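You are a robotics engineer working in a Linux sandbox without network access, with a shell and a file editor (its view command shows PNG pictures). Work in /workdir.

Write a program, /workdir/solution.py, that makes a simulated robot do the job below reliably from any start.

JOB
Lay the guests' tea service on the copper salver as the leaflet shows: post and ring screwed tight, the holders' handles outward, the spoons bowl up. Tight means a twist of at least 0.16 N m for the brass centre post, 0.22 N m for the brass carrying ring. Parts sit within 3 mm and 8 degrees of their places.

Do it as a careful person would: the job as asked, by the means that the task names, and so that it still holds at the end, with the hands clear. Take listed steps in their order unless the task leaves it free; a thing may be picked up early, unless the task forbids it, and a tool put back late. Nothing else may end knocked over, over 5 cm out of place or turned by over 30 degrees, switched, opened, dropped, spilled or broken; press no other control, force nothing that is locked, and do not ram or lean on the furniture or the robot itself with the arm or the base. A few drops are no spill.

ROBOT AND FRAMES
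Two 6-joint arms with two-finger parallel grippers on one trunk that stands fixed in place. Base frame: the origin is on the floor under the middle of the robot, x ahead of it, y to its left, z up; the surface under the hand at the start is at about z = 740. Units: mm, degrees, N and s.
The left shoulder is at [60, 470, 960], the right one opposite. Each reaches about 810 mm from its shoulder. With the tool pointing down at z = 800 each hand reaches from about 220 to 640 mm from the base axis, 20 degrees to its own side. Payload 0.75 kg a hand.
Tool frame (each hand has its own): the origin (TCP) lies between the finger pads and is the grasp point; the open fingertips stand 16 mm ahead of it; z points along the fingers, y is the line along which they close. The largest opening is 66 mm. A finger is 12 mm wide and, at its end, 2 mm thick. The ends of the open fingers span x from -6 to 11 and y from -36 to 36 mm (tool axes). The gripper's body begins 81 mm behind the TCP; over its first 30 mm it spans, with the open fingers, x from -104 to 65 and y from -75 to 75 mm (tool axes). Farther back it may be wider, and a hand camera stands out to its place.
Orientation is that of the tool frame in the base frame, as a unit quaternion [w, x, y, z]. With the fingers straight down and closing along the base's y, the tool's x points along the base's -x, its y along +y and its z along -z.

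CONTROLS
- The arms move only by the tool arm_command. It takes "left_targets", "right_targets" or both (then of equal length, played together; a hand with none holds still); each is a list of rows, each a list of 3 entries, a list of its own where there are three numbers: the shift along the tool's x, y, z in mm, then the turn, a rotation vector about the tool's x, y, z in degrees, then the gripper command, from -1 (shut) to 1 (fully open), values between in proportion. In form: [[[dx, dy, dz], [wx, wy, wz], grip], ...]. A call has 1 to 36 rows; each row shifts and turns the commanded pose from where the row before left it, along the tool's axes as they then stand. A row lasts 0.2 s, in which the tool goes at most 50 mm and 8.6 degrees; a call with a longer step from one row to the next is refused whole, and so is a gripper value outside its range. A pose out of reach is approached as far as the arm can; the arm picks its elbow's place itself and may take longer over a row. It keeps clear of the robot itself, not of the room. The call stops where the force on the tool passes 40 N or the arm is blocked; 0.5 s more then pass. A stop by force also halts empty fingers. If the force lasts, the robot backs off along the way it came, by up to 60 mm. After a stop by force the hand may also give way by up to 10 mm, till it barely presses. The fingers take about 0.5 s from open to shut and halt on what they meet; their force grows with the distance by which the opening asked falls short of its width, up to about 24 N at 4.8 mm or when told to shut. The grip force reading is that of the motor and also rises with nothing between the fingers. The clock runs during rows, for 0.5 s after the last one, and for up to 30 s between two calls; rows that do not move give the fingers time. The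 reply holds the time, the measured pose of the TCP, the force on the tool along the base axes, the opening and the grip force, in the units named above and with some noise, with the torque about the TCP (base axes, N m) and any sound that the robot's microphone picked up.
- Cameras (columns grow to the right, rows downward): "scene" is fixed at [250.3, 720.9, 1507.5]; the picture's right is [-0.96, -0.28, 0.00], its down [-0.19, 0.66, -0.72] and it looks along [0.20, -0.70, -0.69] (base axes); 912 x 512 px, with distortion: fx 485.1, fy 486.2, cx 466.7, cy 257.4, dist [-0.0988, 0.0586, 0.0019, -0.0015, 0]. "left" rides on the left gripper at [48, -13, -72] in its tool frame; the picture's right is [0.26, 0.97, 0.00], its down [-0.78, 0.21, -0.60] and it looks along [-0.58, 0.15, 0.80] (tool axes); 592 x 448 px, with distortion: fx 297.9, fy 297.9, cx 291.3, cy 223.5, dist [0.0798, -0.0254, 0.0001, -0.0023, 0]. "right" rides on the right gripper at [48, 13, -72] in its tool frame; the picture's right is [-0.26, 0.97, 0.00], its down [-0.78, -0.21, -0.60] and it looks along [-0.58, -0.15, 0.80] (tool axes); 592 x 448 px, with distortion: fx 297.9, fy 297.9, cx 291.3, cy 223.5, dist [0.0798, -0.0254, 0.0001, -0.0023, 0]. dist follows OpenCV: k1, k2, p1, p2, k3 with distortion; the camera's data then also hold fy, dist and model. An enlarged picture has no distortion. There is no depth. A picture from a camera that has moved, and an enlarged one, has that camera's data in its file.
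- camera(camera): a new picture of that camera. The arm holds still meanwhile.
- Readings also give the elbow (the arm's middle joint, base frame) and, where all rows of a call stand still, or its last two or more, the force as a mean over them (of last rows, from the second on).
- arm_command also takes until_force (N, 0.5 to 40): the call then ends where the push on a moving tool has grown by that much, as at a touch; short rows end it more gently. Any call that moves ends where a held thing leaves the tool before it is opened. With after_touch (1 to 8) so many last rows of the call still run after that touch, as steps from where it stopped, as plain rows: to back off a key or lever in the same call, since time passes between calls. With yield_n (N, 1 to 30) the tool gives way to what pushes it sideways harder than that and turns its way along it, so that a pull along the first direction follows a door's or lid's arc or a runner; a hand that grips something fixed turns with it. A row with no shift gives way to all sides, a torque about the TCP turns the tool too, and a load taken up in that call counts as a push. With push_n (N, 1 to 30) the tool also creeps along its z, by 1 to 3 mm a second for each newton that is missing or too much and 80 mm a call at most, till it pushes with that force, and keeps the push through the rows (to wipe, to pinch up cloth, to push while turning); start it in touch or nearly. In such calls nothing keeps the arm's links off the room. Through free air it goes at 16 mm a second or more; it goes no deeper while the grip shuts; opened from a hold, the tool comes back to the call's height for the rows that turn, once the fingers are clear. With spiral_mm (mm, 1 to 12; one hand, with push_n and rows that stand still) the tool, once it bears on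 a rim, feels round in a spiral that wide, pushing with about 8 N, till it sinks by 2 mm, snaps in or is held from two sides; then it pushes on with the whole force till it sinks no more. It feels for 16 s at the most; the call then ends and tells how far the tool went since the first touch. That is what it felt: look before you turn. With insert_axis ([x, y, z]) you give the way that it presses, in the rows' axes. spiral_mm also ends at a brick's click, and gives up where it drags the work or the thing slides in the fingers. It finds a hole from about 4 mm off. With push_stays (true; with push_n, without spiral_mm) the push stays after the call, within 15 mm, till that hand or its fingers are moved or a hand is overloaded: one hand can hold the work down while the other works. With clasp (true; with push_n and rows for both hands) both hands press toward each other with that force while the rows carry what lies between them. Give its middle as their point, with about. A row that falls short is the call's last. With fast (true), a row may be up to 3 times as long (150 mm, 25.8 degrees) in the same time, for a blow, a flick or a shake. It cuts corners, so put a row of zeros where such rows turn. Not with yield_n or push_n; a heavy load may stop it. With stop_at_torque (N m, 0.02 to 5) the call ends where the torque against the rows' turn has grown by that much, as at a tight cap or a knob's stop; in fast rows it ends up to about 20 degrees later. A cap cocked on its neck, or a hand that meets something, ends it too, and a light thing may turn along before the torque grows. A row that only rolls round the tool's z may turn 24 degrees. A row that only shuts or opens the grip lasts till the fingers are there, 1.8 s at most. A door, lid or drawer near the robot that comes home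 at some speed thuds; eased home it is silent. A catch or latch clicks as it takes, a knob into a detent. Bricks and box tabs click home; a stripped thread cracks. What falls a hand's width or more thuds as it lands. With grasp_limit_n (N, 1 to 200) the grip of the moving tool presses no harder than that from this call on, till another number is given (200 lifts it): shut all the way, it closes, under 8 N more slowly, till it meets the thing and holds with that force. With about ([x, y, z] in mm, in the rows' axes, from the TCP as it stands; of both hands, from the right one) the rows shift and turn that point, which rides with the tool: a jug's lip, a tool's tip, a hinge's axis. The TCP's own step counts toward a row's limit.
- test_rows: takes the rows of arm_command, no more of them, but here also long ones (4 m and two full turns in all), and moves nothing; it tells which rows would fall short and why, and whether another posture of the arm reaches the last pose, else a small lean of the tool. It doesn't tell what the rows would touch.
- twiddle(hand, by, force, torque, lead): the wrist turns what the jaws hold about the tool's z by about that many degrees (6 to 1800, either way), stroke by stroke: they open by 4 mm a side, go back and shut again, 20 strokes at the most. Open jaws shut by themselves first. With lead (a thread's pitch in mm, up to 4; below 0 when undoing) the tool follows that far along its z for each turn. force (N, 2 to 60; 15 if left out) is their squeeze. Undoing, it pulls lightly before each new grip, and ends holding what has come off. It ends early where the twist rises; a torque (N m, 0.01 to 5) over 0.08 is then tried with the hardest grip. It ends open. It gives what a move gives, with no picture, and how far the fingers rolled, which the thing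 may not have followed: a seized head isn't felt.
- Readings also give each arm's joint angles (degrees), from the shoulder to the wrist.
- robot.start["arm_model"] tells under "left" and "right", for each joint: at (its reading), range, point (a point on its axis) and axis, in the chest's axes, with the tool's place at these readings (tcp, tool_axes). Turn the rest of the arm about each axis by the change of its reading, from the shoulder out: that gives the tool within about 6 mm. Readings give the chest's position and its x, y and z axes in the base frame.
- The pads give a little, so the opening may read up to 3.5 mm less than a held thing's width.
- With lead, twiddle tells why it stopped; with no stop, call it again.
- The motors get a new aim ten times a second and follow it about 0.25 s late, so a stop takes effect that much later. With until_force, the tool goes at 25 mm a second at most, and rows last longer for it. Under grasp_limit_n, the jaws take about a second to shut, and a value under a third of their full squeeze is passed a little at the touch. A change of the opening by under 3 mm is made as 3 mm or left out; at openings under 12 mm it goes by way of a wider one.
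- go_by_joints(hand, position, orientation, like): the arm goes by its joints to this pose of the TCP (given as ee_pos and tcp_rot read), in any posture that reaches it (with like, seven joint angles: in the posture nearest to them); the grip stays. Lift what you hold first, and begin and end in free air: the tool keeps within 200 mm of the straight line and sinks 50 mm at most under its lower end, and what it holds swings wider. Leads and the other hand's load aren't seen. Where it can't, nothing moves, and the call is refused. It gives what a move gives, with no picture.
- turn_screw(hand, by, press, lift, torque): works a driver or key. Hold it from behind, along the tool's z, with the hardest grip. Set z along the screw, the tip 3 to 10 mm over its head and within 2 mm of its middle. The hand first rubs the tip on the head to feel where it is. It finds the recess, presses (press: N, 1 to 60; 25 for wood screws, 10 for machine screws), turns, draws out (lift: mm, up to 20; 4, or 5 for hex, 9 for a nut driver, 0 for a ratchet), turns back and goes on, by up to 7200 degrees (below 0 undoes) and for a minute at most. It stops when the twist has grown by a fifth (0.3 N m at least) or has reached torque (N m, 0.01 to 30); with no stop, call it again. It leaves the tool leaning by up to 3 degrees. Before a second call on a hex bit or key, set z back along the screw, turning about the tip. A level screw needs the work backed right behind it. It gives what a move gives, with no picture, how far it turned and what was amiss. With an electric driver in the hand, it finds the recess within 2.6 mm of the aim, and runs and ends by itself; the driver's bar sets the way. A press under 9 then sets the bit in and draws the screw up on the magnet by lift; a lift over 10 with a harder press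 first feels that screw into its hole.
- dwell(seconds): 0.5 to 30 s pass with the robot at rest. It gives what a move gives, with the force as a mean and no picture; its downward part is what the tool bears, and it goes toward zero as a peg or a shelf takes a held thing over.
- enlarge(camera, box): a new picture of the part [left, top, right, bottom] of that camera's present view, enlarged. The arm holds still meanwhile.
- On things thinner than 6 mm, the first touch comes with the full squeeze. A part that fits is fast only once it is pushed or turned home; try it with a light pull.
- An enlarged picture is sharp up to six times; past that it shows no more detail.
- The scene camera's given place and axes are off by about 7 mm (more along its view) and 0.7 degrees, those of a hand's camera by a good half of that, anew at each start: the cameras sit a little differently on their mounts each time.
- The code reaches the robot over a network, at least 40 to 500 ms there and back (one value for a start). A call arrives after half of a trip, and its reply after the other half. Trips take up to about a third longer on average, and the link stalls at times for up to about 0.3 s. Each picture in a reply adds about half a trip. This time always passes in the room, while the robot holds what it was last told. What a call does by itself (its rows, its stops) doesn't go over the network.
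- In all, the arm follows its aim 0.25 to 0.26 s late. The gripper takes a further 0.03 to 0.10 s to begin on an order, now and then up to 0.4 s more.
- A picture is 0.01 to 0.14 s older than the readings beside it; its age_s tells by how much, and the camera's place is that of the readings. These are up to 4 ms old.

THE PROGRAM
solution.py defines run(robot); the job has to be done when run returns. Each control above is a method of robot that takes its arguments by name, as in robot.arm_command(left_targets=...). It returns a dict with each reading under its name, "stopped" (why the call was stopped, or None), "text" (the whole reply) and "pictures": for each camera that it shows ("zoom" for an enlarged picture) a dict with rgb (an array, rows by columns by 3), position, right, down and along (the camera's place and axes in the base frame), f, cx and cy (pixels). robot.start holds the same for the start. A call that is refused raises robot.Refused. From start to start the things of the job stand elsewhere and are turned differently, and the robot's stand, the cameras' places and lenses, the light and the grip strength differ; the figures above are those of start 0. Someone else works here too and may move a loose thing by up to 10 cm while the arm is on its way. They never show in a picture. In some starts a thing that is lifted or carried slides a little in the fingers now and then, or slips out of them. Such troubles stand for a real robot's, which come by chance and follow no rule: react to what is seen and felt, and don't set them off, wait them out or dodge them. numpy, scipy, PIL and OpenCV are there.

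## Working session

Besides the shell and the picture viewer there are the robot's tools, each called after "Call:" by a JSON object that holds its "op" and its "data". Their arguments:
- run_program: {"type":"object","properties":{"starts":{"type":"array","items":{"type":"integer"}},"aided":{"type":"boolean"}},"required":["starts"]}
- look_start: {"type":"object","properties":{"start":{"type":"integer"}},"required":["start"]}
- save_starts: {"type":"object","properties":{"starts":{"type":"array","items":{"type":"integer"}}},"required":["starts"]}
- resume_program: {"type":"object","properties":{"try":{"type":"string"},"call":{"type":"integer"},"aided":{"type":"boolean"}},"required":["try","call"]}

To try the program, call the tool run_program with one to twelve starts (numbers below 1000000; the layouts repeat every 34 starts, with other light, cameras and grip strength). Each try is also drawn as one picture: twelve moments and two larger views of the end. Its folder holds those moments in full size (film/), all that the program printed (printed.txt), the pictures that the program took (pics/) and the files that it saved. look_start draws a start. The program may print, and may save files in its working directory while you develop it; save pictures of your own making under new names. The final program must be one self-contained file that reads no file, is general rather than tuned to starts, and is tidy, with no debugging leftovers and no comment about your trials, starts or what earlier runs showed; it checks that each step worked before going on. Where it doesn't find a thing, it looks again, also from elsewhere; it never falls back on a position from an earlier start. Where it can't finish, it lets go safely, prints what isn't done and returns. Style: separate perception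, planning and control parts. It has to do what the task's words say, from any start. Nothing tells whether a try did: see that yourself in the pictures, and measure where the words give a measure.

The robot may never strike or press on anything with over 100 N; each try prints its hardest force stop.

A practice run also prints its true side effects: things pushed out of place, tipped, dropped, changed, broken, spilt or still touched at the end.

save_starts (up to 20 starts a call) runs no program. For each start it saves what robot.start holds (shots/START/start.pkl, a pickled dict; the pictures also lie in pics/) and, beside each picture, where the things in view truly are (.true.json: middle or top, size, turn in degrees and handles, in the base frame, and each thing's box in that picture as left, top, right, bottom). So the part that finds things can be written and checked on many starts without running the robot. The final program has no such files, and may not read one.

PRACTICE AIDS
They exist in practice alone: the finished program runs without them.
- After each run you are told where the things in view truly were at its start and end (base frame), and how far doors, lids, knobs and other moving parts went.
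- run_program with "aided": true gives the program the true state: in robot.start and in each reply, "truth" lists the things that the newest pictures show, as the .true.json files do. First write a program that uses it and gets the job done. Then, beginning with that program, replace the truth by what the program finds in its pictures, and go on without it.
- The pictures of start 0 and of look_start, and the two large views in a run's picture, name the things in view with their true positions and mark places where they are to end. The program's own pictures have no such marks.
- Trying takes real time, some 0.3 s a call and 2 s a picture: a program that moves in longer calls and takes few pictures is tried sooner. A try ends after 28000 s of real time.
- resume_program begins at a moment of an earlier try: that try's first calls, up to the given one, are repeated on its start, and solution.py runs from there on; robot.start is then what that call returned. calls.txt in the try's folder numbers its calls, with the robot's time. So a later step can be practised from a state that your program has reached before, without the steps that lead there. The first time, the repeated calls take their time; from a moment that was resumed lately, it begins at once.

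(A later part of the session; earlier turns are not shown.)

```bash
cd /workdir; sed -n 300,570p src/c_perception.py
```

```text
            angle = np.hypot(tilt_of(local), yaw_of(local) * (thing.kind is HOLDER))
            if np.hypot(x, y) < 2.4 * slack and -4 * slack < z < 3.2 * slack + rise and angle < 6.5 * DEG * slack:
                return place
        return None

    def beyond_mat(self, points):
        """How far points lie outside the mat along its x and y; negative inside."""
        local = carry(inverse(self.calibration.mat()), points)[..., :2]
        return np.maximum(MAT_EXTENT[0] - local, local - MAT_EXTENT[1])

    def level(self, points):
        """The height of the table, the mat or the salver's floor under the points."""
        on_salver = norm(points[..., :2] - self.calibration.salver()[:2, 3]) < SALVER_RADIUS
        return np.where(self.beyond_mat(points).max(-1) < 0, MAT_Z + SALVER_FLOOR * on_salver, TABLE_Z)

    def occluders(self, view, thing=None):
        back = inverse(view.camera)
        return ([(other.kind.shape, back @ other.pose) for other in self.others(thing)]
                + [(SALVER, back @ self.calibration.salver()), (MAT, back @ self.calibration.mat())])


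def fit_thing(world, views, kind, pose, spread, thing=None, search=0, frame=None):
    """Fits a thing's pose to the views. `spread` is the doubt about its shift and turn in a frame, or about its middle.

    With `search`, so many random poses are tried first. Returns the pose and the matches.
    """
    frame = shift(*carry(pose, kind.shape.centre)) if frame is None else frame
    backs, others = [inverse(view.camera) for view in views], [world.occluders(view, thing) for view in views]

    def moved(state):
        return frame @ to_pose(state) @ (inverse(frame) @ pose)

    def poses_of(state):
        return [back @ moved(state) for back in backs]

    def edges_at(poses):
        return [(view, view.visible_edges(kind.shape, seen, hiding)) for view, seen, hiding in zip(views, poses, others)]

    zero, spread = np.zeros(6), np.array(spread, float)
    starts = [zero]
    if search:
        outlines = [thinned(kind.shape.edges(inverse(seen)[:3, 3], 2), TEMPLATE_SIZE) for seen in poses_of(zero)]
        starts += list(explore(lambda states: sum(map(View.response, views, outlines, poses_of(states))), zero,
                               np.diag(spread), search, 2))
    state, _, matches = max((fit(edges_at, poses_of, start, zero, np.diag(spread ** -2), (3, 2, 1.3, 1))
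                             for start in starts),
                            key=lambda result: support(result[2]) - 0.004 * np.sum((result[0] / spread) ** 2))
    return moved(state), matches


def templates(kind, eyes):
    """Sets of edge samples of the kind for viewpoints in its own frame, from a table by direction."""
    towards = unit(eyes - kind.shape.centre)
    keys = (np.round(np.arccos(np.clip(towards[:, 2], -1, 1)) / (10 * DEG)).astype(int) * 24
            + np.round(np.arctan2(towards[:, 1], towards[:, 0]) / (15 * DEG)).astype(int) % 24)
    present, index = np.unique(keys, return_inverse=True)
    for key in set(present.tolist()) - set(kind.templates):
        eye = carry(turn(Z, key % 24 * 15 * DEG) @ turn(Y, key // 24 * 10 * DEG), 300 * UP) + kind.shape.centre
        samples = kind.shape.edges(eye, EDGE_SPACING)
        share = np.cumsum(samples[:, 6]) / samples[:, 6].sum()
        kind.templates[key] = samples[np.searchsorted(share, (np.arange(TEMPLATE_SIZE) + 0.5) / TEMPLATE_SIZE)]
        kind.templates[key][:, 6] = 1
    return np.array([kind.templates[key] for key in present.tolist()], np.float32), index


def evidence(views, kind, poses, stride=1):
    """How well the views bear out the kind at each of the poses, from every stride-th sample of its templates."""
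    total, middles = np.zeros(len(poses)), carry(poses, kind.shape.centre)
    for view in views:
        back = inverse(view.camera)
        ahead = carry(back, middles)
        pixels = view.project(ahead)
        chosen = np.flatnonzero((ahead[:, 2] > 40) & (norm(ahead) < 480) & np.all((pixels > 0) & (pixels < view.size), 1))
        for part in np.array_split(chosen, len(chosen) // 8000 + 1) if len(chosen) else ():
            eyes = np.einsum("nji,nj->ni", poses[part, :3, :3], view.camera[:3, 3] - poses[part, :3, 3])
            table, index = templates(kind, eyes)
            total[part] += view.response(table[:, ::stride][index], back @ poses[part]) * np.minimum(1, 300 / norm(ahead[part]))
    return total


def rest_turns(kind, lean):
    """The orientations in which a thing of the kind may rest with that lean."""
    if lean % 180 == 0:
        return turn(Z, circle(12)[:6] if kind.period == np.pi else np.zeros(1)) @ turn(X, lean * DEG)
    spins = (np.pi / 2 + np.array([-0.9, 0.9]) * np.pi / 2) if kind is HOLDER else np.zeros(1)
    heading, spin = grid(circle(30), spins)
    return turn(Z, heading) @ turn(X, lean * DEG) @ turn(Z, spin)


def stood(kind, turns, spots, levels):
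    """Poses with the given orientations, their middles over the spots and their lowest points at the levels."""
    middle, lowest = carry(turns, kind.shape.centre), carry(turns, kind.hull)[..., 2].min(-1)
    return shift(spots[:, 0, None] - middle[:, 0], spots[:, 1, None] - middle[:, 1], levels[:, None] - lowest) @ turns


def rest_poses(world, kind, lean, spots):
    """The poses in which a loose thing may rest over the spots, also propped on the mat's edge."""
    turns = rest_turns(kind, lean)
    poses = [stood(kind, turns, spots, world.level(spots))]
    beyond, mat = world.beyond_mat(spots), world.calibration.mat()
    outward = np.sign(carry(inverse(mat), spots)[:, :2])
    for axis, side, prop in itertools.product((X, Y), (-1, 1), (12 * DEG, 24 * DEG)):
        near = spots[(np.abs(beyond[:, axis] - 12) < 22) & (beyond[:, 1 - axis] < 15) & (outward[:, axis] == side)]
        tipped = turned_about(np.zeros(3), np.cross(UP, mat[:3, axis] * side) * prop) @ turns
        poses.append(stood(kind, tipped, near, np.full(len(near), TABLE_Z)))
    return np.concatenate([group.reshape(-1, 4, 4) for group in poses])


def settled(world, kind, pose):
    """The pose set exactly into a rest on flat ground if it is close to one, else None."""
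    lean = min(kind.rests, key=lambda rest: abs(rest * DEG - tilt_of(pose))) * DEG
    middle = carry(pose, kind.shape.centre)
    rest = turned_about(middle, unit(np.cross(UP, pose[:3, 2])) * (lean - tilt_of(pose))) @ pose
    points = carry(rest, kind.hull)
    gaps = points[:, 2] - world.level(points)
    flat = np.ptp(world.level(np.vstack([points[gaps < gaps.min() + 0.5].mean(0), middle]))) == 0
    return shift(z=-gaps.min()) @ rest if flat and abs(lean - tilt_of(pose)) < 5 * DEG and abs(gaps.min()) < 4 else None


LOOSE_SPREAD = (4, 4, 3, 6 * DEG, 6 * DEG, 12 * DEG)
RESTING_SPREAD = (4, 4, 0.8, 1 * DEG, 1 * DEG, 12 * DEG)
FOUND = 0.5             # the least support with which a thing counts as seen


def refine(world, views, kind, pose, thing=None, search=300):
    """Fits a loose thing near the pose, as resting flat if the views allow it. Returns the pose and its matches."""
    merits = {view: view.sees(carry(inverse(view.camera) @ pose, kind.skin[::10])).mean()
              * (1 - norm(view.camera[:3, 3] - pose[:3, 3]) / 600) for view in views}
    views = sorted((view for view in views if merits[view] > max(0.08, 0.5 * max(merits.values()))), key=merits.get)[-3:]
    if not views:
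        return pose, np.zeros((1, 2))
    if kind is HOLDER and tilt_of(pose) < 40 * DEG and search:
        spun = pose @ turn(Z, circle(72))
        pose = spun[sum(view.response(HANDLE_EDGES, inverse(view.camera) @ spun) for view in views).argmax()]
    pose, matches = fit_thing(world, views, kind, pose, LOOSE_SPREAD, thing, search)
    rest = settled(world, kind, pose)
    if rest is not None:
        rest, rest_matches = fit_thing(world, views, kind, rest, RESTING_SPREAD, thing)
        if support(rest_matches) > support(matches) - 0.06:
            return rest, rest_matches
    return pose, matches


def overlaps(kind, pose, thing):
    """Whether a thing of the kind at the pose would take up another one's room."""
    inner = kind.shape.centre + 0.7 * (kind.skin[::4] - kind.shape.centre)
    points = carry(inverse(thing.pose) @ pose, inner)
    return np.mean(np.all(points @ thing.kind.faces[:, :3].T + thing.kind.faces[:, 3] < 0, 1)) > 0.12


def busy_spots(world, views, low, high, step=4.0):
    """The spots of a region of the mat's frame that no view shows to be bare and that some view shows at all."""
    x, y = grid(np.arange(low[0], high[0], step), np.arange(low[1], high[1], step))
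    spots = carry(world.calibration.mat(), np.column_stack([x, y, np.full(len(x), 8.0)]))
    bare, shown = np.zeros(len(spots), bool), np.zeros(len(spots), bool)
    for view in views:
        maps, ahead = view.response_maps(), carry(inverse(view.camera), spots)
        to_edge = cv2.distanceTransform(((maps.max(0) < 30) & maps.any(0)).astype(np.uint8), cv2.DIST_L2, 3)
        column, row = np.clip(view.project(ahead), 0, view.size - 1).astype(int).T
        seen = maps[:, row, column].any(0) & (ahead[:, 2] > 40) & (norm(ahead) < 480)
        bare |= seen & (to_edge[row, column] * ahead[:, 2] / view.focal > 30)
        shown |= seen
    return spots[shown & ~bare]


def detect(world, views, kind, lean, spots):
    """Adds to the world the things of the kind with that lean which the views show, while some are missing."""
    for thing in world.things:
        if thing.place is None and thing.kind is not SPOON:
            spots = spots[norm(spots[:, :2] - thing.middle[:2]) > 0.75 * thing.kind.hull[:, 1].max() + 4]
    if not len(spots) or len(world.of_kind(kind)) >= kind.count:
        return
    poses = rest_poses(world, kind, lean, spots)
    poses = poses[np.argsort(-evidence(views, kind, poses, 6))[:max(3000, len(poses) // 40)]]
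    scores = evidence(views, kind, poses)
    candidates = []
    for _ in range(kind.count - len(world.of_kind(kind)) + 3):
        if not len(poses) or scores.max() < 0.15:
            break
        pose = poses[scores.argmax()]
        apart = norm(carry(poses, kind.shape.centre) - carry(pose, kind.shape.centre)) > 14
        poses, scores = poses[apart], scores[apart]
        candidates.append(refine(world, views, kind, pose))
    for pose, matches in sorted(candidates, key=lambda candidate: -support(candidate[1])):
        if (support(matches) > FOUND and matches[:, 0].sum() > 25 and len(world.of_kind(kind)) < kind.count
                and not any(overlaps(kind, pose, thing) for thing in world.things)):
            world.things.append(Thing(kind, pose))


def fit_spoon(world, views, socket, thing=None):
    """Fits a spoon that stands in a stand or a tube, however it is turned. Returns the pose and its matches."""
    lean, heading, spin = grid(np.array([0, 4 * DEG]), circle(6), circle(24)[:12])
    poses = socket @ turn(Z, heading) @ turn(X, lean) @ turn(Z, spin - heading)
    return fit_thing(world, views, SPOON, poses[evidence(views, SPOON, poses).argmax()],
                     (2, 2, 1, 2.5 * DEG, 2.5 * DEG, 10 * DEG), thing, 300)


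def fit_seated(world, views, kind, pose, thing=None):
    """Fits a thing that stands near the pose, in or on another one. Returns its pose and the matches."""
    if kind is SPOON:
        return fit_spoon(world, views, shift(*pose[:3, 3]), thing)
    if kind.period:
        spun = pose @ turn(Z, np.linspace(-0.5, 0.5, 72) * kind.period)
        pose = spun[evidence(views, kind, spun).argmax()]
    return fit_thing(world, views, kind, pose, (2, 2, 3, 3 * DEG, 3 * DEG, 6 * DEG), thing, 300)


def measure(world, views, thing):
    """Corrects the pose of a known thing from the views. Returns whether they show it there."""
    if thing.place is not None or thing.kind is SPOON and tilt_of(thing.pose) < 20 * DEG:
        pose, matches = fit_seated(world, views, thing.kind, thing.pose, thing)
    else:
        pose, matches = refine(world, views, thing.kind, thing.pose, thing)
    if support(matches) > FOUND:
        thing.pose = pose
    return support(matches) > FOUND


def vanished(world, view):
    """The known things of which the view should show a good part, and that aren't there."""
    gone = []
    for thing in world.things:
        pose = inverse(view.camera) @ thing.pose
        if norm(pose[:3, 3]) < 330 and view.sees(carry(pose, thing.kind.skin[::10])).mean() > 0.6:
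            samples = view.visible_edges(thing.kind.shape, pose, world.occluders(view, thing))
            if samples[:, 6].sum() > 60:
                distance, clarity, _ = view.misfit(samples, pose, 2.0)
                if samples[:, 6] @ (clarity * (np.abs(distance) < 2)) < FOUND * samples[:, 6].sum():
                    fitted = fit_thing(world, [view], thing.kind, thing.pose, LOOSE_SPREAD, thing, 300)
                    gone += [thing] * int(support(fitted[1]) < 0.7 * FOUND)
    return gone


USUAL_RESTS = ((HOLDER, 0), (DISH, 0), (LID, 0), (GLASS, 0), (POST, 0), (RING, 0), (RING, 99), (GLASS, 86))


def recognise(world, low, high, anyhow):
    """Adds the missing things that the world's views show in a region of the mat's frame.

    With `anyhow`, they may also be on the salver, or lie in a way that only a fall brings about.
    """
    seats = [(SPOON, socket) for socket in world.empty_sockets()]
    seats += [(kind, pose) for kind in KINDS[:-1] if anyhow
              for place, pose in enumerate(world.calibration.salver() @ LAYOUT[kind]) if not world.at_place(kind, place)]
    for kind, seat in seats:
        if kind in world.missing():
            pose, matches = fit_seated(world, world.views, kind, seat)
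            if support(matches) > FOUND:
                world.things.append(Thing(kind, pose))
                world.things[-1].place = world.place_of(world.things[-1])
    spots = busy_spots(world, world.views, low, high)
    spots = spots[anyhow | (norm(spots[:, :2] - world.calibration.salver()[:2, 3]) > SALVER_RADIUS + 8)]
    unusual = tuple((kind, lean) for kind in KINDS for lean in kind.rests if (kind, lean) not in USUAL_RESTS + ((SPOON, 0),))
    for kind, lean in USUAL_RESTS + unusual * anyhow:
        detect(world, world.views, kind, lean, spots)


HELD_SPREAD = (2.5, 0.8, 2, 3 * DEG, 5 * DEG, 5 * DEG)


def fit_held(world, view, kind, in_hand):
    """The pose in the tool's frame of a thing between the fingers, near the given one; None if it isn't seen there."""
    for looseness, search in ((1, 300), (2.2, 3000), (5, 10000)):
        pose, matches = fit_thing(world, [view], kind, view.tool @ in_hand, looseness * np.array(HELD_SPREAD),
                                  search=search, frame=view.tool)
        width, middle = pinch(carry(inverse(view.tool) @ pose, kind.fine_skin), view.opening + 8)
        if support(matches) > 0.42 + 0.03 * looseness and abs(width - view.opening) < 5 and abs(middle) < 3:
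            return inverse(view.tool) @ pose
    return None
```

```bash
cd /workdir; cat dev/harness.py; cat dev/lg.sh; cat dev/rp.py; cat dev/show.py
```

```text
# ---------------------------------------------------------------- dev harness
import sys, pickle, time, io, traceback, os
np.set_printoptions(suppress=True, linewidth=220, precision=2)
class _P(pickle.Pickler):
    def persistent_id(s, o):
        if isinstance(o, Kind): return 'kind:' + o.name
        if isinstance(o, Tap): return 'robot'
class _U(pickle.Unpickler):
    def persistent_load(s, i): return s.robot if i == 'robot' else {k.name: k for k in KINDS}[i[5:]]
    def find_class(s, m, n): return globals()[n] if n in ('Job','World','Arm','Thing','Calibration','View','Grasp','Place','Transfer') else super().find_class(m, n)
def dump(o, f):
    for c in (Job, World, Arm, Thing, Calibration, View, Grasp, Place, Transfer):
        c.__module__ = 'devmod'; setattr(sys.modules.setdefault('devmod', type(sys)('devmod')), c.__name__, c)
    with open(f, 'wb') as h: _P(h).dump(o)
def load(f, robot=None):
    u = _U(open(f, 'rb')); u.robot = robot; return u.load()
class Tap:
    def __init__(s, robot): s.robot, s.start, s.Refused, s.n, s.last, s.t, s.verbose = robot, robot.start, robot.Refused, 0, robot.start, 0, False
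    def __getattr__(s, name):
        def call(**k):
            s.n += 1
            r = getattr(s.robot, name)(**k)
            if 'time_s' in r: s.last, s.t = r, r['time_s']
            if r.get('pictures'): s.pic = list(r['pictures'].values())[0]
            if r.get('stopped') or 'sound' in r or 'heard' in r.get('text', '') or s.verbose: log('  !', name, r.get('stopped'), [l for l in r['text'].split('\n') if not l.startswith(('left', 'right', 'chest', 'time'))])
            return r
        return call
TAP = None
def log(*a): print(f'[{TAP.n} {TAP.t:.0f}s {time.process_time():.0f}c]' if TAP else '', *a, flush=True)
def pstr(p): return f'{p[:3,3].round(1)} t{tilt_of(p)/DEG:.1f} y{yaw_of(p)/DEG:.0f}'
def sstr(p): return to_step(p) / [1, 1, 1, DEG, DEG, DEG]
def wrap_fn(owner, name, after=None, before=None):
    f = getattr(owner, name) if owner else globals()[name]
    def g(*a, **k):
        if before: before(*a, **k)
        r = f(*a, **k)
        if after: after(r, *a, **k)
        return r
    setattr(owner, name, g) if owner else globals().__setitem__(name, g)
def overlay(view, rgb, items, k=1.5):
    im = cv2.resize(np.ascontiguousarray(rgb[..., ::-1]), None, fx=k, fy=k, interpolation=cv2.INTER_CUBIC); b = inverse(view.camera)
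    for shape, pose, col in items:
        s = view.visible_edges(shape, b @ pose, [(a, b @ c) for a, c, _ in items if c is not pose], 6 / k)
        for p in view.project(carry(b @ pose, s[:, :3])): cv2.circle(im, tuple((((p + .5) * k - .5) * 16).astype(int).tolist()), 11, col, -1, cv2.LINE_AA, 4)
    return im
def world_items(w): return [(SALVER, w.calibration.salver(), (255, 0, 255)), (MAT, w.calibration.mat(), (255, 0, 255))] + [(t.kind.shape, t.pose, (0, 255, 0)) for t in w.things]
def checkpoint(job, extra=None):
    v, job.world.views = job.world.views, []
    dump((job, extra), f'state_{TAP.n}.pkl'); job.world.views = v; log('checkpoint', TAP.n)
def trace():
    def pic(v, arm):
        v.call = TAP.n; cv2.imwrite(f'look_{TAP.n}.png', TAP.pic['rgb'][..., ::-1])
    wrap_fn(Arm, 'picture', pic)
    def loc(r, w, v, held=None):
        log(' locate', v.hand, r, 'mat', w.calibration.state[32:] / [1, 1, DEG, 1, 1, DEG], 'trim', sstr(inverse(tool_pose(v.hand, v.joints + w.calibration.joint_errors(v.hand, v.joints))) @ v.tool), 'tool', v.tool[:3, 3].round())
    def loc0(w, v, held=None):
        dump((w.calibration, w.things, held, v.hand, v.joints, v.opening, v.focal, v.centre), f'look_{v.call}.pkl')
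    wrap_fn(World, 'locate', loc, loc0)
    wrap_fn(None, 'refine', lambda r, w, vs, kind, pose, *a, **k: log('  refine', kind.name, pstr(r[0]), 'moved', (r[0][:3, 3] - pose[:3, 3]).round(1), 'sup', round(support(r[1]), 2), r[1].round().tolist()))
    last = {}
    wrap_fn(None, 'fit_thing', lambda r, *a, **k: last.update(m=r[1], p=r[0]))
    wrap_fn(None, 'fit_held', lambda r, w, v, kind, ih: log('  held', kind.name, *(('change', sstr(r @ inverse(ih)).round(1), 'foot', r[:3, 3].round(1), pstr(v.tool @ r)) if r is not None else ('NOT SEEN',)), 'sup', round(support(last['m']), 2), last['m'].round().tolist(), 'gap', v.opening))
    wrap_fn(None, 'fit_seated', lambda r, w, vs, kind, pose, *a, **k: log('  seated', kind.name, pstr(r[0]), 'moved', (r[0][:3, 3] - pose[:3, 3]).round(1), 'sup', round(support(r[1]), 2), r[1].round().tolist()))
    wrap_fn(None, 'vanished', lambda r, *a: r and log('  VANISHED', [(t.kind.name, pstr(t.pose)) for t in r]))
    wrap_fn(None, 'recognise', lambda r, w, lo, hi, a: log('RECOGNISE', lo, hi, a, len(w.views), 'views; missing', [k.name for k in w.missing()], *([f'\n    T {t.kind.name} {t.middle.round()} t{tilt_of(t.pose)/DEG:.0f} {t.place}' for t in w.things if not hasattr(t, 'told') and not setattr(t, 'told', 1)])))
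    def po(r, w, t, *a):
        l = min(inverse(w.calibration.salver() @ LAYOUT[t.kind]) @ t.pose, key=lambda p: norm(p[:3, 3])); h = t.kind.height / 2 * UP
        log('PLACE', t.kind.name, r, 'off', (carry(l, h) - h).round(1), f'tilt {tilt_of(l)/DEG:.1f} yaw {yaw_of(l)/DEG:.0f}')
    wrap_fn(World, 'place_of', po)
    wrap_fn(Job, 'fill', None, lambda job, kind, name: (checkpoint(job), log('FILL', kind.name, name)))
    wrap_fn(Setback, '__init__', lambda r, s, m: log('SETBACK', m))
    def sl(r, arm, tool, speed=STEADY, point=TCP, *a, **k):
        log('   slide', speed, 'err', carry(arm.tool, point) - carry(tool, point), sstr(inverse(tool) @ arm.tool)[3:], 'F', arm.readings['wrist_force'])
    wrap_fn(Arm, 'slide', sl)
    n0 = [0]
    wrap_fn(Arm, 'settle', lambda r, arm, tool, point=TCP, *a, **k: log('   settle', TAP.n - n0[0], 'err', carry(arm.tool, point) - carry(tool, point)), lambda *a, **k: n0.__setitem__(0, TAP.n))
    wrap_fn(Arm, 'dip', lambda r, arm, tool, point, b: log('   dip err', carry(arm.tool, point) - carry(tool, point), 'F', arm.readings['wrist_force']))
    wrap_fn(Arm, 'twist', lambda r, arm, ax, ang, p: log('   twist', round(ang / DEG), r, 'roll', round(arm.reading[5] / DEG), arm.tool[:3, 3], 'F', arm.readings['wrist_force'], arm.gap))
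    wrap_fn(Job, 'lower', lambda r, *a: log('  LOWER short', round(r, 1)))
    wrap_fn(Arm, 'set_opening', lambda r, arm, o, **k: log('   grip', o, 'gap', arm.gap, arm.readings['grasp_force']))
    wrap_fn(None, 'plan_transfer', lambda r, *a: log('plan', r and (r.thing.kind.name, pstr(r.thing.pose), r.hand, round(r.cost, 1), r.via and r.via.pose[:3, 3])))
    wrap_fn(None, 'plan_grip', lambda r, w, p, *a: log(' grip', r and (r[0], 'w', grasps_of(p.thing.kind)[r[0]].width, r[1][:3, 3], r[1][:3, 2])))
    wrap_fn(None, 'plan_release', lambda r, c, h, g, *a: log(' release', r and (r[0].name, pstr(r[1]), (r[1] @ g.pose)[:3, 2])))
def trace_follow():
    st={}
    def b(arm,way,*a,**k): st['q']=arm.joints; st['r']=arm.reading; st['t']=TAP.t
    def a(r,arm,way,speed,*a,**k):
        g=np.atleast_2d(way)[-1]; log('      f',round(speed),'want',(g-st['q'])/DEG,'err',(arm.joints-g)/DEG)
    wrap_fn(Arm,'follow',a,b)
true_run = run
def resume(robot, path):
    job, _ = load(path, robot)
    job.lay(); job.finish(); log('DUE', [(k.name, n) for k, n in job.due()])
def main(robot): true_run(robot)
def run(robot):
    global TAP
    sys.stdout = open('out.txt', 'w'); TAP = Tap(robot); trace()
    try: main(TAP)
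    except Exception: traceback.print_exc(file=sys.stdout)
    log('end')
#!/bin/bash
# lg.sh RUN [brief|mid|all] [from] [to]
f=/workdir/runs/$1/out.txt; m=${2:-brief}
case $m in
brief) p='FILL|PLACE|SETBACK|RECOG|    T |VANISH|NOT SEEN|  ! |Trace|Error|  File|DUE|Not done|laid|Giving|end$|LOWER';;
mid) p='FILL|PLACE|SETBACK|RECOG|    T |VANISH|  ! |Trace|Error|  File|DUE|Not done|laid|Giving|end$|LOWER|plan|held|seated|refine|grip|release|False';;
all) p='.';;
esac
awk -v a=${3:-0} -v b=${4:-99999} '{ if (match($0,/^\[[0-9]+ /)) n=substr($0,2,RLENGTH-2)+0; if (n>=a && n<=b) print }' $f | grep -E "$p" | sed -e 's/np.float64//g; s/np.int64//g; s/array//g; s/  */ /g; s/ [0-9]*c\]/]/' | cut -c1-${W:-170}
# replay helpers: from rp import *
import sys,os,glob
exec(open('/workdir/dev/core.py').read()); exec(open('/workdir/dev/harness.py').read())
sys.path.insert(0,'/workdir'); from montage import montage
def rundir(r):
    if isinstance(r,str) and '_' in r: return '/workdir/runs/'+r
    return glob.glob(f'/workdir/runs/{int(r):03d}_*')[0]
def look(r,n,locate=True):
    d=rundir(r); cal,things,held,hand,joints,opening,f,c=load(f'{d}/look_{n}.pkl')
    rgb=cv2.imread(f'{d}/look_{n}.png')[...,::-1]; v=View(hand,dict(rgb=rgb,f=f,cx=c[0],cy=c[1]),joints,opening); v.rgb=rgb; v.call=n
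    w=World(); w.calibration,w.things=cal,things
    if locate: v.ok=w.locate(v,held)
    return w,v,held
def looks(r): return sorted(int(f.split('_')[-1][:-4]) for f in glob.glob(rundir(r)+'/look_*.pkl'))
def crop(im,v,p,half,k):
    u=(v.project(carry(inverse(v.camera),p))*k).astype(int); x0=int(np.clip(u[0]-half,0,max(0,im.shape[1]-2*half))); y0=int(np.clip(u[1]-half,0,max(0,im.shape[0]-2*half))); return im[y0:y0+2*half,x0:x0+2*half]
from rp import *
r=sys.argv[1]; ims=[]; k=float(os.environ.get('K',1.3))
for n in sys.argv[2:]:
    w,v,held=look(r,int(n)); items=world_items(w)
    if held:
        ih=fit_held(w,v,*held); items.append((held[0].shape,v.tool@(held[1] if ih is None else ih),(0,0,255) if ih is None else (0,255,255)))
    im=overlay(v,v.rgb,[] if os.environ.get('RAW') else items,k); cv2.putText(im,n,(5,25),0,.9,(0,0,255),2); ims.append(im)
montage(ims,'/workdir/v/m.png',int(os.environ.get('C',2)))
```

```bash
cd /workdir; W=200 dev/lg.sh 026_start7 all 850 935 | head -150
```

```text
[850 1484s] locate left False mat [437.26 121.87 0.28 4.45 0.78 -0.39] trim [ 0. 0. 0. 0. 0. -0.] tool [319. -37. 829.]
[850 1484s] refine lid [322.1 -37.8 749.7] t0.3 y16 moved [-0. -0.3 -0.7] sup 0.93 [[163.0, 171.0]]
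[850 1484s] grip ((9), 'w', (13), ([319.04, -38.7 , 788.65]), ([ 0., 0., -1.]))
[851 1486s] slide 70.0 err [-0.37 -0.87 3.38] [-0.34 -0.09 -0.18] F [-3.0, 6.9, 0.6]
[852 1488s] slide 70.0 err [-0.36 -0.12 0.94] [-0.14 -0.12 -0.12] F [1.1, -3.3, -0.6]
[853 1488s] locate left False mat [437.26 121.87 0.28 4.45 0.78 -0.39] trim [0. 0. 0. 0. 0. 0.] tool [319. -39. 808.]
[853 1488s] refine lid [322. -37.6 750.3] t0.3 y16 moved [-0. 0.2 0.7] sup 0.94 [[177.0, 184.0]]
[853 1488s] settle 0 err [-0.36 -0.25 0.28]
[854 1491s] slide 22.0 err [-0.29 0.45 -0.79] [ 0.06 -0.18 -0.07] F [-2.2, 3.9, -1.1]
[854 1491s] settle 0 err [-0.29 0.45 -0.79]
[855 1492s] grip 0 gap 11.3 32.9
[856 1494s] slide 70.0 err [-0.44 1.25 -0.93] [0.32 0.03 0.04] F [-1.1, 2.8, -2.0]
[857 1494s] locate left False mat [437.26 121.87 0.28 4.45 0.78 -0.39] trim [ 0. 0. 0. 0. -0. -0.] tool [318. -37. 800.]
[857 1494s] held lid change [ 0.5 0.4 -0.2 0.4 -0.1 0.9] foot [ 3.8 0.3 38.3] [321.9 -35.8 761.6] t0.8 y-75 sup 0.78 [[131.0, 163.0]] gap 11.3
[857 1494s] release (1, '[442.1 202.3 849.2] t0.0 y90', ([ 0. , 0.01, -1. ]))
[858 1494s] SETBACK the left arm refused: row 6 steps farther than a row can; nothing moved
Setback: the left arm refused: row 6 steps farther than a row can; nothing moved.
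[859 1494s] locate left False mat [437.26 121.87 0.28 4.45 0.78 -0.39] trim [ 0. 0. 0. 0. -0. -0.] tool [318. -37. 800.]
[859 1494s] held lid change [ 0. 0. -0. 0.1 -0. 0.1] foot [ 3.8 0.3 38.2] [322. -35.8 761.7] t0.9 y-75 sup 0.81 [[135.0, 163.0]] gap 11.3
[859 1494s] release (None, '[322. -36.7 752. ] t0.0 y0', ([ 0.01, -0. , -1. ]))
[864 1505s] locate left False mat [437.26 121.87 0.28 4.45 0.78 -0.39] trim [ 0. 0. 0. 0. -0. 0.] tool [322. -40. 801.]
[864 1505s] held lid change [-0.5 -0.1 0.4 -0.1 0.1 -0.2] foot [ 3.4 0.3 38.7] [322.3 -36.3 762.8] t0.2 y0 sup 0.9 [[149.0, 161.0]] gap 11.3
[864 1505s] release (None, '[322. -36.7 752. ] t0.0 y0', ([ 0., -0., -1.]))
[866 1508s] settle 1 err [ 1.28 -2.5 7.34]
[867 1510s] dip err [ 0.16 -0.18 -1.9 ] F [-4.8, 8.3, 2.4]
[867 1510s] LOWER short -1.9
[869 1512s] grip 29.0 gap 29.3 0.1
[870 1514s] slide 70.0 err [ 0.27 -0.86 0.85] [-0.01 0.06 0.03] F [2.3, -3.7, -0.2]
[871 1515s] grip 40 gap 40.3 0.0
[871 1515s] checkpoint 871
[871 1515s] FILL lid 1
[871 1515s] plan ('lid', '[322.1 -36.7 750.1] t0.3 y-0', 'left', (0.9), None)
[871 1515s] grip ((3), 'w', (13), ([323.22, -34.79, 789.29]), ([-0.25, -0.43, -0.87]))
[875 1522s] locate left False mat [437.26 121.87 0.28 4.45 0.78 -0.39] trim [ 0. -0. 0. 0. 0. -0.] tool [334. -18. 824.]
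[875 1522s] refine lid [321.8 -37.1 750.3] t0.7 y-0 moved [-0.3 -0.4 0.1] sup 0.8 [[154.0, 190.0]]
[875 1522s] grip ((3), 'w', (13), ([322.79, -35.46, 789.45]), ([-0.25, -0.42, -0.87]))
[876 1524s] slide 70.0 err [ 0.32 -1.11 1.23] [ 0.03 -0.15 0.27] F [-1.7, 1.6, 0.7]
[877 1526s] slide 70.0 err [-0.4 -1.18 0.99] [-0. 0.06 0.45] F [-1.3, 1.4, -0.1]
[878 1526s] locate left False mat [437.26 121.87 0.28 4.45 0.78 -0.39] trim [ 0. 0. 0. -0. -0. -0.] tool [327. -29. 806.]
[878 1526s] refine lid [321.7 -37. 750.4] t0.9 y-1 moved [-0. 0.1 0.1] sup 0.78 [[173.0, 218.0]]
[878 1526s] settle 0 err [-0.34 -1.1 0.87]
[879 1529s] slide 22.0 err [-0.42 -0.05 0.24] [ 0.23 -0.08 0.22] F [0.7, -0.9, -0.4]
[879 1529s] settle 0 err [-0.42 -0.05 0.24]
[880 1531s] grip 0 gap 11.6 32.7
[881 1532s] slide 70.0 err [ 0.35 -0.06 -0.44] [-0.21 0.06 0.03] F [3.0, -5.5, -1.7]
[882 1532s] locate left False mat [437.26 121.87 0.28 4.45 0.78 -0.39] trim [ 0. 0. 0. -0. -0. 0.] tool [323. -36. 802.]
[882 1532s] held lid change [-0.4 0.5 -0.1 -0.1 0. -0.5] foot [18.3 0.4 35.5] [322.6 -37.8 762.2] t0.8 y-30 sup 0.76 [[155.0, 200.0]] gap 11.6
[882 1532s] release (1, '[442.1 202.3 849.2] t0.0 y90', ([ 0.5 , -0. , -0.86]))
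[886 1544s] locate left True mat [437.26 121.87 0.28 4.16 -0.21 5.69] trim [-0.51 -0.15 -0.17 0.04 -0.06 0.05] tool [441. 201. 908.]
[886 1544s] held lid change [ 0.6 -0.3 -0.2 -0. -0.9 0.6] foot [18.2 0.3 35.5] [443.6 201.7 868. ] t1.0 y89 sup 0.75 [[151.0, 196.0]] gap 11.6
[886 1544s] release (1, '[433.4 201. 849.2] t0.0 y88', ([ 0.49, -0.02, -0.87]))
[887 1546s] slide 70.0 err [ 0.84 -0.59 0.08] [-0.05 -0.11 0.17] F [3.5, -2.3, -0.5]
[888 1546s] locate left True mat [437.27 121.87 0.28 4.14 -0.31 5.67] trim [-0.4 0.18 0.16 -0. -0.05 0.01] tool [433. 200. 907.]
[888 1546s] held lid change [ 0.1 -0. -0. 0. -0.1 0. ] foot [18.2 0.3 35.5] [434.4 200.7 867. ] t0.3 y88 sup 0.75 [[150.0, 196.0]] gap 11.6
[888 1546s] release (1, '[433.4 200.9 849.2] t0.0 y88', ([ 0.49, -0.02, -0.87]))
[889 1548s] settle 0 err [ 1.21 -1.37 8.54]
[890 1550s] dip err [-0.18 -0.55 -1.44] F [-5.3, 3.6, 5.8]
[891 1551s] slide 22.0 err [ 1.17 -1.46 3.79] [-0.1 0.27 0.4 ] F [-3.8, 3.3, 3.5]
[892 1552s] slide 22.0 err [ 1.44 -1.78 3.61] [-0.03 0.24 0.43] F [0.5, -2.3, 7.8]
[892 1552s] LOWER short 3.6
[893 1554s] slide 70.0 err [ 0.19 1.04 -1.15] [-0.16 -0. -0.03] F [1.4, -1.1, -0.5]
[894 1554s] locate left False mat [437.27 121.87 0.28 4.14 -0.31 5.67] trim [ 0. -0. 0. -0. 0. -0.] tool [433. 200. 906.]
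[894 1554s] locate left False mat [437.27 121.87 0.28 4.14 -0.31 5.67] trim [ 0. -0. 0. -0. 0. -0.] tool [433. 200. 906.]
[894 1554s] locate left False mat [437.27 121.87 0.28 4.14 -0.31 5.67] trim [ 0. -0. 0. -0. 0. -0.] tool [433. 200. 906.]
[894 1554s] held lid change [-0. -0.1 -0.1 0. 0.2 0. ] foot [18.3 0.2 35.4] [434.4 200. 866.1] t0.6 y88 sup 0.76 [[151.0, 196.0]] gap 11.6
[894 1554s] release (1, '[433.4 200.9 849.2] t0.0 y96', ([ 0.49, 0.05, -0.87]))
[895 1557s] slide 70.0 err [-0.4 1.15 -0.72] [-0.05 0.13 0.11] F [-1.9, 2.4, -1.0]
[896 1557s] locate left False mat [437.27 121.87 0.28 4.14 -0.31 5.67] trim [ 0. 0. 0. 0. -0. 0.] tool [432. 202. 906.]
[896 1557s] locate left False mat [437.27 121.87 0.28 4.14 -0.31 5.67] trim [ 0. 0. 0. 0. -0. 0.] tool [432. 202. 906.]
[896 1557s] locate left False mat [437.27 121.87 0.28 4.14 -0.31 5.67] trim [ 0. 0. 0. 0. -0. 0.] tool [432. 202. 906.]
[896 1557s] held lid change [ 0. 0.1 0.1 -0. -0.4 -0. ] foot [18.1 0.3 35.7] [433.3 202.1 866.4] t0.3 y96 sup 0.75 [[150.0, 197.0]] gap 11.6
[896 1557s] release (1, '[433.4 200.9 849.2] t0.0 y96', ([ 0.48, 0.05, -0.88]))
[901 1566s] settle 4 err [ 1.46 -1.64 8.58]
[902 1567s] dip err [ 0.18 -1.66 -1.64] F [-4.3, 4.0, 7.1]
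[903 1569s] slide 22.0 err [ 1.6 -1.16 5.75] [-0.25 0.15 -0.52] F [-4.4, 3.1, 10.2]
[904 1570s] slide 22.0 err [ 1.63 -1.9 5.72] [-0.3 -0.14 -0.09] F [-1.5, 0.9, 10.5]
[905 1571s] slide 22.0 err [ 1.9 -1.85 5.73] [-0.34 -0.25 -0. ] F [-1.4, 0.8, 9.6]
[905 1571s] LOWER short 3.2
[906 1572s] slide 70.0 err [ 0.54 -0.01 -0.63] [-0.07 -0.03 0.1 ] F [0.6, -0.1, 0.2]
[907 1572s] locate left False mat [437.27 121.87 0.28 4.14 -0.31 5.67] trim [ 0. 0. 0. 0. -0. 0.] tool [434. 198. 907.]
[907 1572s] locate left True mat [437.27 121.87 0.28 99.95 13.33 110.2 ] trim [-0.3 -0.21 -0.26 0.06 -0.09 0.01] tool [435. 198. 907.]
[907 1572s] held lid change [-0.1 0. 0.1 0. 0.2 0. ] foot [18.2 0.3 35.7] [436. 198.8 866.9] t0.4 y96 sup 0.75 [[151.0, 196.0]] gap 11.6
[907 1572s] release (1, '[462.4 108.1 849.2] t0.0 y5', ([ 0.04, -0.49, -0.87]))
[911 1582s] locate left True mat [437.23 121.85 0.29 99.77 13.3 110.14] trim [ 0.42 -0.98 -0.39 0.2 0.08 0.09] tool [475. 118. 920.]
[911 1582s] held lid change [-4.3 0.9 1.2 1.7 27.8 1. ] foot [28.5 0.8 24.3] [475. 130.5 884.8] t26.8 y5 sup 0.51 [[128.0, 248.0]] gap 11.6
[911 1582s] release (1, '[462.2 108.1 849.2] t0.0 y-2', ([-0. , -0.84, -0.54]))
[915 1588s] locate left False mat [437.23 121.85 0.29 99.77 13.3 110.14] trim [ 0. 0. -0. 0. 0. 0.] tool [472. 122. 911.]
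[915 1588s] held lid NOT SEEN sup 0.44 [[111.0, 250.0]] gap 11.6
[915 1588s] release (1, '[462.2 108.1 849.2] t0.0 y-2', ([-0. , -0.84, -0.54]))
[916 1591s] slide 70.0 err [11.74 8.6 6.59] [-1.92 -0.68 -0.54] F [2.7, 2.5, 3.3]
[917 1591s] locate left False mat [437.23 121.85 0.29 99.77 13.3 110.14] trim [ 0. 0. 0. -0. -0. -0.] tool [472. 122. 911.]
[917 1591s] held lid NOT SEEN sup 0.47 [[158.0, 332.0]] gap 11.6
[917 1591s] release (1, '[462.2 108.1 849.2] t0.0 y-2', ([-0. , -0.84, -0.54]))
[918 1593s] slide 70.0 err [11.82 8.61 6.62] [-1.92 -0.4 -0.52] F [0.9, 3.4, 3.1]
[919 1593s] locate left False mat [437.23 121.85 0.29 99.77 13.3 110.14] trim [0. 0. 0. 0. 0. 0.] tool [472. 122. 911.]
[919 1593s] held lid NOT SEEN sup 0.43 [[112.0, 254.0]] gap 11.6
[919 1593s] release (1, '[462.2 108.1 849.2] t0.0 y-2', ([-0. , -0.84, -0.54]))
[920 1596s] slide 70.0 err [11.81 8.46 6.68] [-2.02 -0.69 -0.6 ] F [2.6, 2.3, 2.7]
[921 1596s] locate left False mat [437.23 121.85 0.29 99.77 13.3 110.14] trim [ 0. 0. 0. -0. 0. -0.] tool [472. 122. 911.]
[921 1596s] held lid NOT SEEN sup 0.43 [[111.0, 252.0]] gap 11.6
[921 1596s] release (1, '[462.2 108.1 849.2] t0.0 y-2', ([-0. , -0.84, -0.54]))
[922 1598s] slide 70.0 err [11.83 8.45 6.61] [-2.01 -0.48 -0.58] F [1.4, 1.7, 4.0]
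[922 1598s] SETBACK the lid doesn't come to rest over its place
Setback: the lid doesn't come to rest over its place.
[923 1598s] locate left False mat [437.23 121.85 0.29 99.77 13.3 110.14] trim [ 0. 0. 0. 0. -0. 0.] tool [472. 122. 911.]
[923 1598s] held lid NOT SEEN sup 0.43 [[85.0, 191.0]] gap 11.6
[923 1598s] release (None, '[321.8 -0.7 752. ] t0.0 y-15', ([-0.19, -0.82, -0.54]))
[926 1605s] ! arm_command stopped in row 10 (left hand): the force on the tool passed its limit at 42 N (the readings are from after the stop); the commanded pose is now the measured one ['stops so fa
[926 1605s] SETBACK the left arm was stopped: stopped in row 10 (left hand): the force on the tool passed its limit at 42 N (the readings are from after the stop); the commanded pose is now the measur
Setback: the left arm was stopped: stopped in row 10 (left hand): the force on the tool passed its limit at 42 N (the readings are from after the stop); the commanded pose is now the measured one.
[927 1605s] locate left False mat [437.23 121.85 0.29 99.77 13.3 110.14] trim [ 0. 0. -0. 0. -0. 0.] tool [350. 3. 900.]
[927 1605s] held lid change [-2.8 0.1 -2.8 0.1 11.7 -1.2] foot [30. 0.2 15.2] [351.2 4.3 866.1] t7.5 y-10 sup 0.57 [[129.0, 224.0]] gap 8.9
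[927 1605s] release (None, '[326.1 5.3 755.1] t7.5 y-10', ([-0.12, -0.87, -0.48]))
[930 1611s] ! arm_command stopped in row 9 (left hand): the force on the tool passed its limit at 42 N (the readings are from after the stop); the commanded pose is now the measured one ['stops so far
[930 1611s] SETBACK the left arm was stopped: stopped in row 9 (left hand): the force on the tool passed its limit at 42 N (the readings are from after the stop); the commanded pose is now the measure
Setback: the left arm was stopped: stopped in row 9 (left hand): the force on the tool passed its limit at 42 N (the readings are from after the stop); the commanded pose is now the measured one.
[931 1611s] locate left True mat [437.28 121.84 0.28 99.79 13.27 110.14] trim [-0.6 -0.11 -0. 0.03 -0.1 -0.01] tool [351. -2. 899.]
[931 1611s] held lid change [ 0.6 0.3 -2.7 -0.2 -0.3 -1.2] foot [30.5 -0.1 12.6] [352.9 -2.5 865.9] t0.9 y-6 sup 0.59 [[136.0, 228.0]] gap 8.9
[931 1611s] release None
[931 1611s] SETBACK there is no way to put the lid down
Setback: there is no way to put the lid down.
[932 1611s] locate left True mat [437.29 121.83 0.28 99.79 13.25 110.14] trim [-0.37 -0.16 0.06 0.04 -0.06 -0.01] tool [351. -2. 899.]
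[932 1611s] held lid change [ 0.3 0.1 -1.5 -0.1 -0.4 0.3] foot [30.7 0.2 11.3] [353.2 -1.3 866. ] t0.8 y-6 sup 0.65 [[150.0, 226.0]] gap 8.9
[932 1611s] release None
[932 1611s] SETBACK there is no way to put the lid down
Setback: there is no way to put the lid down.
[933 1611s] locate left True mat [437.3 121.83 0.28 99.79 13.24 110.14] trim [-0.21 -0.14 0.06 0.03 -0.04 0. ] tool [351. -2. 899.]
[933 1611s] held lid change [ 0.1 -0. -0.4 -0.1 0. 0.2] foot [30.8 0.2 10.9] [353.3 -0.8 866. ] t0.9 y-6 sup 0.63 [[146.0, 227.0]] gap 8.9
[933 1611s] release None
[933 1611s] SETBACK there is no way to put the lid down
Setback: there is no way to put the lid down.
[934 1611s] locate left True mat [437.3 121.82 0.28 99.8 13.24 110.14] trim [-0.13 -0.07 0.03 0.02 -0.02 -0.01] tool [351. -2. 899.]
[934 1611s] held lid change [ 0.1 -0. -0.4 -0. -0. 0.1] foot [30.9 0.3 10.5] [353.5 -0.4 866. ] t1.1 y-6 sup 0.69 [[161.0, 228.0]] gap 8.9
[934 1611s] release None
[934 1611s] SETBACK there is no way to put the lid down
Setback: there is no way to put the lid down.
[935 1611s] locate left True mat [437.3 121.82 0.28 99.8 13.24 110.14] trim [-0.06 -0.08 0.04 0.02 -0.01 -0. ] tool [351. -2. 899.]
[935 1611s] held lid change [ 0.1 0.1 -0.4 0. -0. 0.1] foot [31. 0.4 10.2] [353.6 -0. 866. ] t1.1 y-6 sup 0.68 [[158.0, 230.0]] gap 8.9
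[935 1611s] release None
[935 1611s] SETBACK there is no way to put the lid down
Setback: there is no way to put the lid down.
```

```bash
cd /workdir; for s in 0 2 4 7; do echo == $s; grep -B2 refused runs/026_start$s/out.txt | cut -c1-260 | head -14; done
```

```text
== 0
[138 264s 40c]    twist 22 0.05 roll 161 [485.88  66.58 843.16] F [6.2, -5.5, 10.9] 27.0
[140 266s 40c]    grip 56.0 gap 56.2 0.0
[141 266s 40c] SETBACK the left arm refused: row 1 steps farther than a row can; nothing moved
Setback: the left arm refused: row 1 steps farther than a row can; nothing moved.
--
[216 377s 44c]    twist 22 0.02 roll 159 [486.2   66.32 841.6 ] F [12.1, -10.5, 0.7] 27.0
[218 379s 44c]    grip 56.0 gap 56.2 0.0
[219 379s 44c] SETBACK the left arm refused: row 1 steps farther than a row can; nothing moved
Setback: the left arm refused: row 1 steps farther than a row can; nothing moved.
--
[242 415s 45c]    twist 12 0.02 roll 166 [487.22  66.44 841.18] F [-9.3, 8.6, 6.0] 27.0
[244 417s 45c]    grip 56.0 gap 56.2 0.1
[245 417s 45c] SETBACK the left arm refused: row 1 steps farther than a row can; nothing moved
Setback: the left arm refused: row 1 steps farther than a row can; nothing moved.
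== 2
[88 246s 54c]  locate left True mat [384.53 119.04   0.11  -0.18  -0.32  -0.05] trim [-0.3  -0.1  -0.2   0.09 -0.14 -0.03] tool [408. 442. 900.]
[90 251s 54c]  locate left True mat [384.58 118.98   0.11  -0.18  -0.32  -0.05] trim [-0.42 -0.38  0.19  0.04  0.04  0.05] tool [567. 117. 898.]
[91 251s 55c] SETBACK the left arm refused: row 2 steps farther than a row can; nothing moved
Setback: the left arm refused: row 2 steps farther than a row can; nothing moved.
== 4
[144 328s 58c]   held post change [-0.5  0.2  0.1  0.1  0.4  0. ] foot [ 0.5  0.3 77.5] [349.7 -34.4 760.2] t0.4 y11 sup 0.66 [[213.0, 318.0]] gap 27.0
[144 328s 58c]  release (0, '[479.3 224.7 764. ] t0.0 y1', array([-0.  , -0.01, -1.  ]))
[145 328s 58c] SETBACK the left arm refused: row 2 steps farther than a row can; nothing moved
Setback: the left arm refused: row 2 steps farther than a row can; nothing moved.
--
[146 328s 59c]   held post change [ 0. -0. -0. -0. -0.  0.] foot [ 0.5  0.3 77.5] [349.7 -34.5 760.2] t0.4 y11 sup 0.67 [[215.0, 318.0]] gap 27.0
[146 328s 59c]  release (None, '[351.5 -34.1 752. ] t0.0 y30', array([ 0.  , -0.01, -1.  ]))
[148 331s 59c] SETBACK the left arm refused: row 2 steps farther than a row can; nothing moved
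Setback: the left arm refused: row 2 steps farther than a row can; nothing moved.
--
[149 331s 59c]   held post change [-0.  0.  0.  0.  0. -0.] foot [ 0.5  0.3 77.5] [350.  -35.1 760.2] t0.3 y11 sup 0.66 [[213.0, 318.0]] gap 27.0
[149 331s 59c]  release (None, '[351.5 -34.1 752. ] t0.0 y30', array([ 0.  , -0.01, -1.  ]))
[151 333s 60c] SETBACK the left arm refused: row 2 steps farther than a row can; nothing moved
Setback: the left arm refused: row 2 steps farther than a row can; nothing moved.
== 7
[857 1494s 115c]   held lid change [ 0.5  0.4 -0.2  0.4 -0.1  0.9] foot [ 3.8  0.3 38.3] [321.9 -35.8 761.6] t0.8 y-75 sup 0.78 [[131.0, 163.0]] gap 11.3
[857 1494s 115c]  release (1, '[442.1 202.3 849.2] t0.0 y90', array([ 0.  ,  0.01, -1.  ]))
[858 1494s 115c] SETBACK the left arm refused: row 6 steps farther than a row can; nothing moved
Setback: the left arm refused: row 6 steps farther than a row can; nothing moved.
```

```bash
cd /workdir; K=1.2 python3 dev/show.py 026_start7 886 894 907 911
```

```text
(no output)
```

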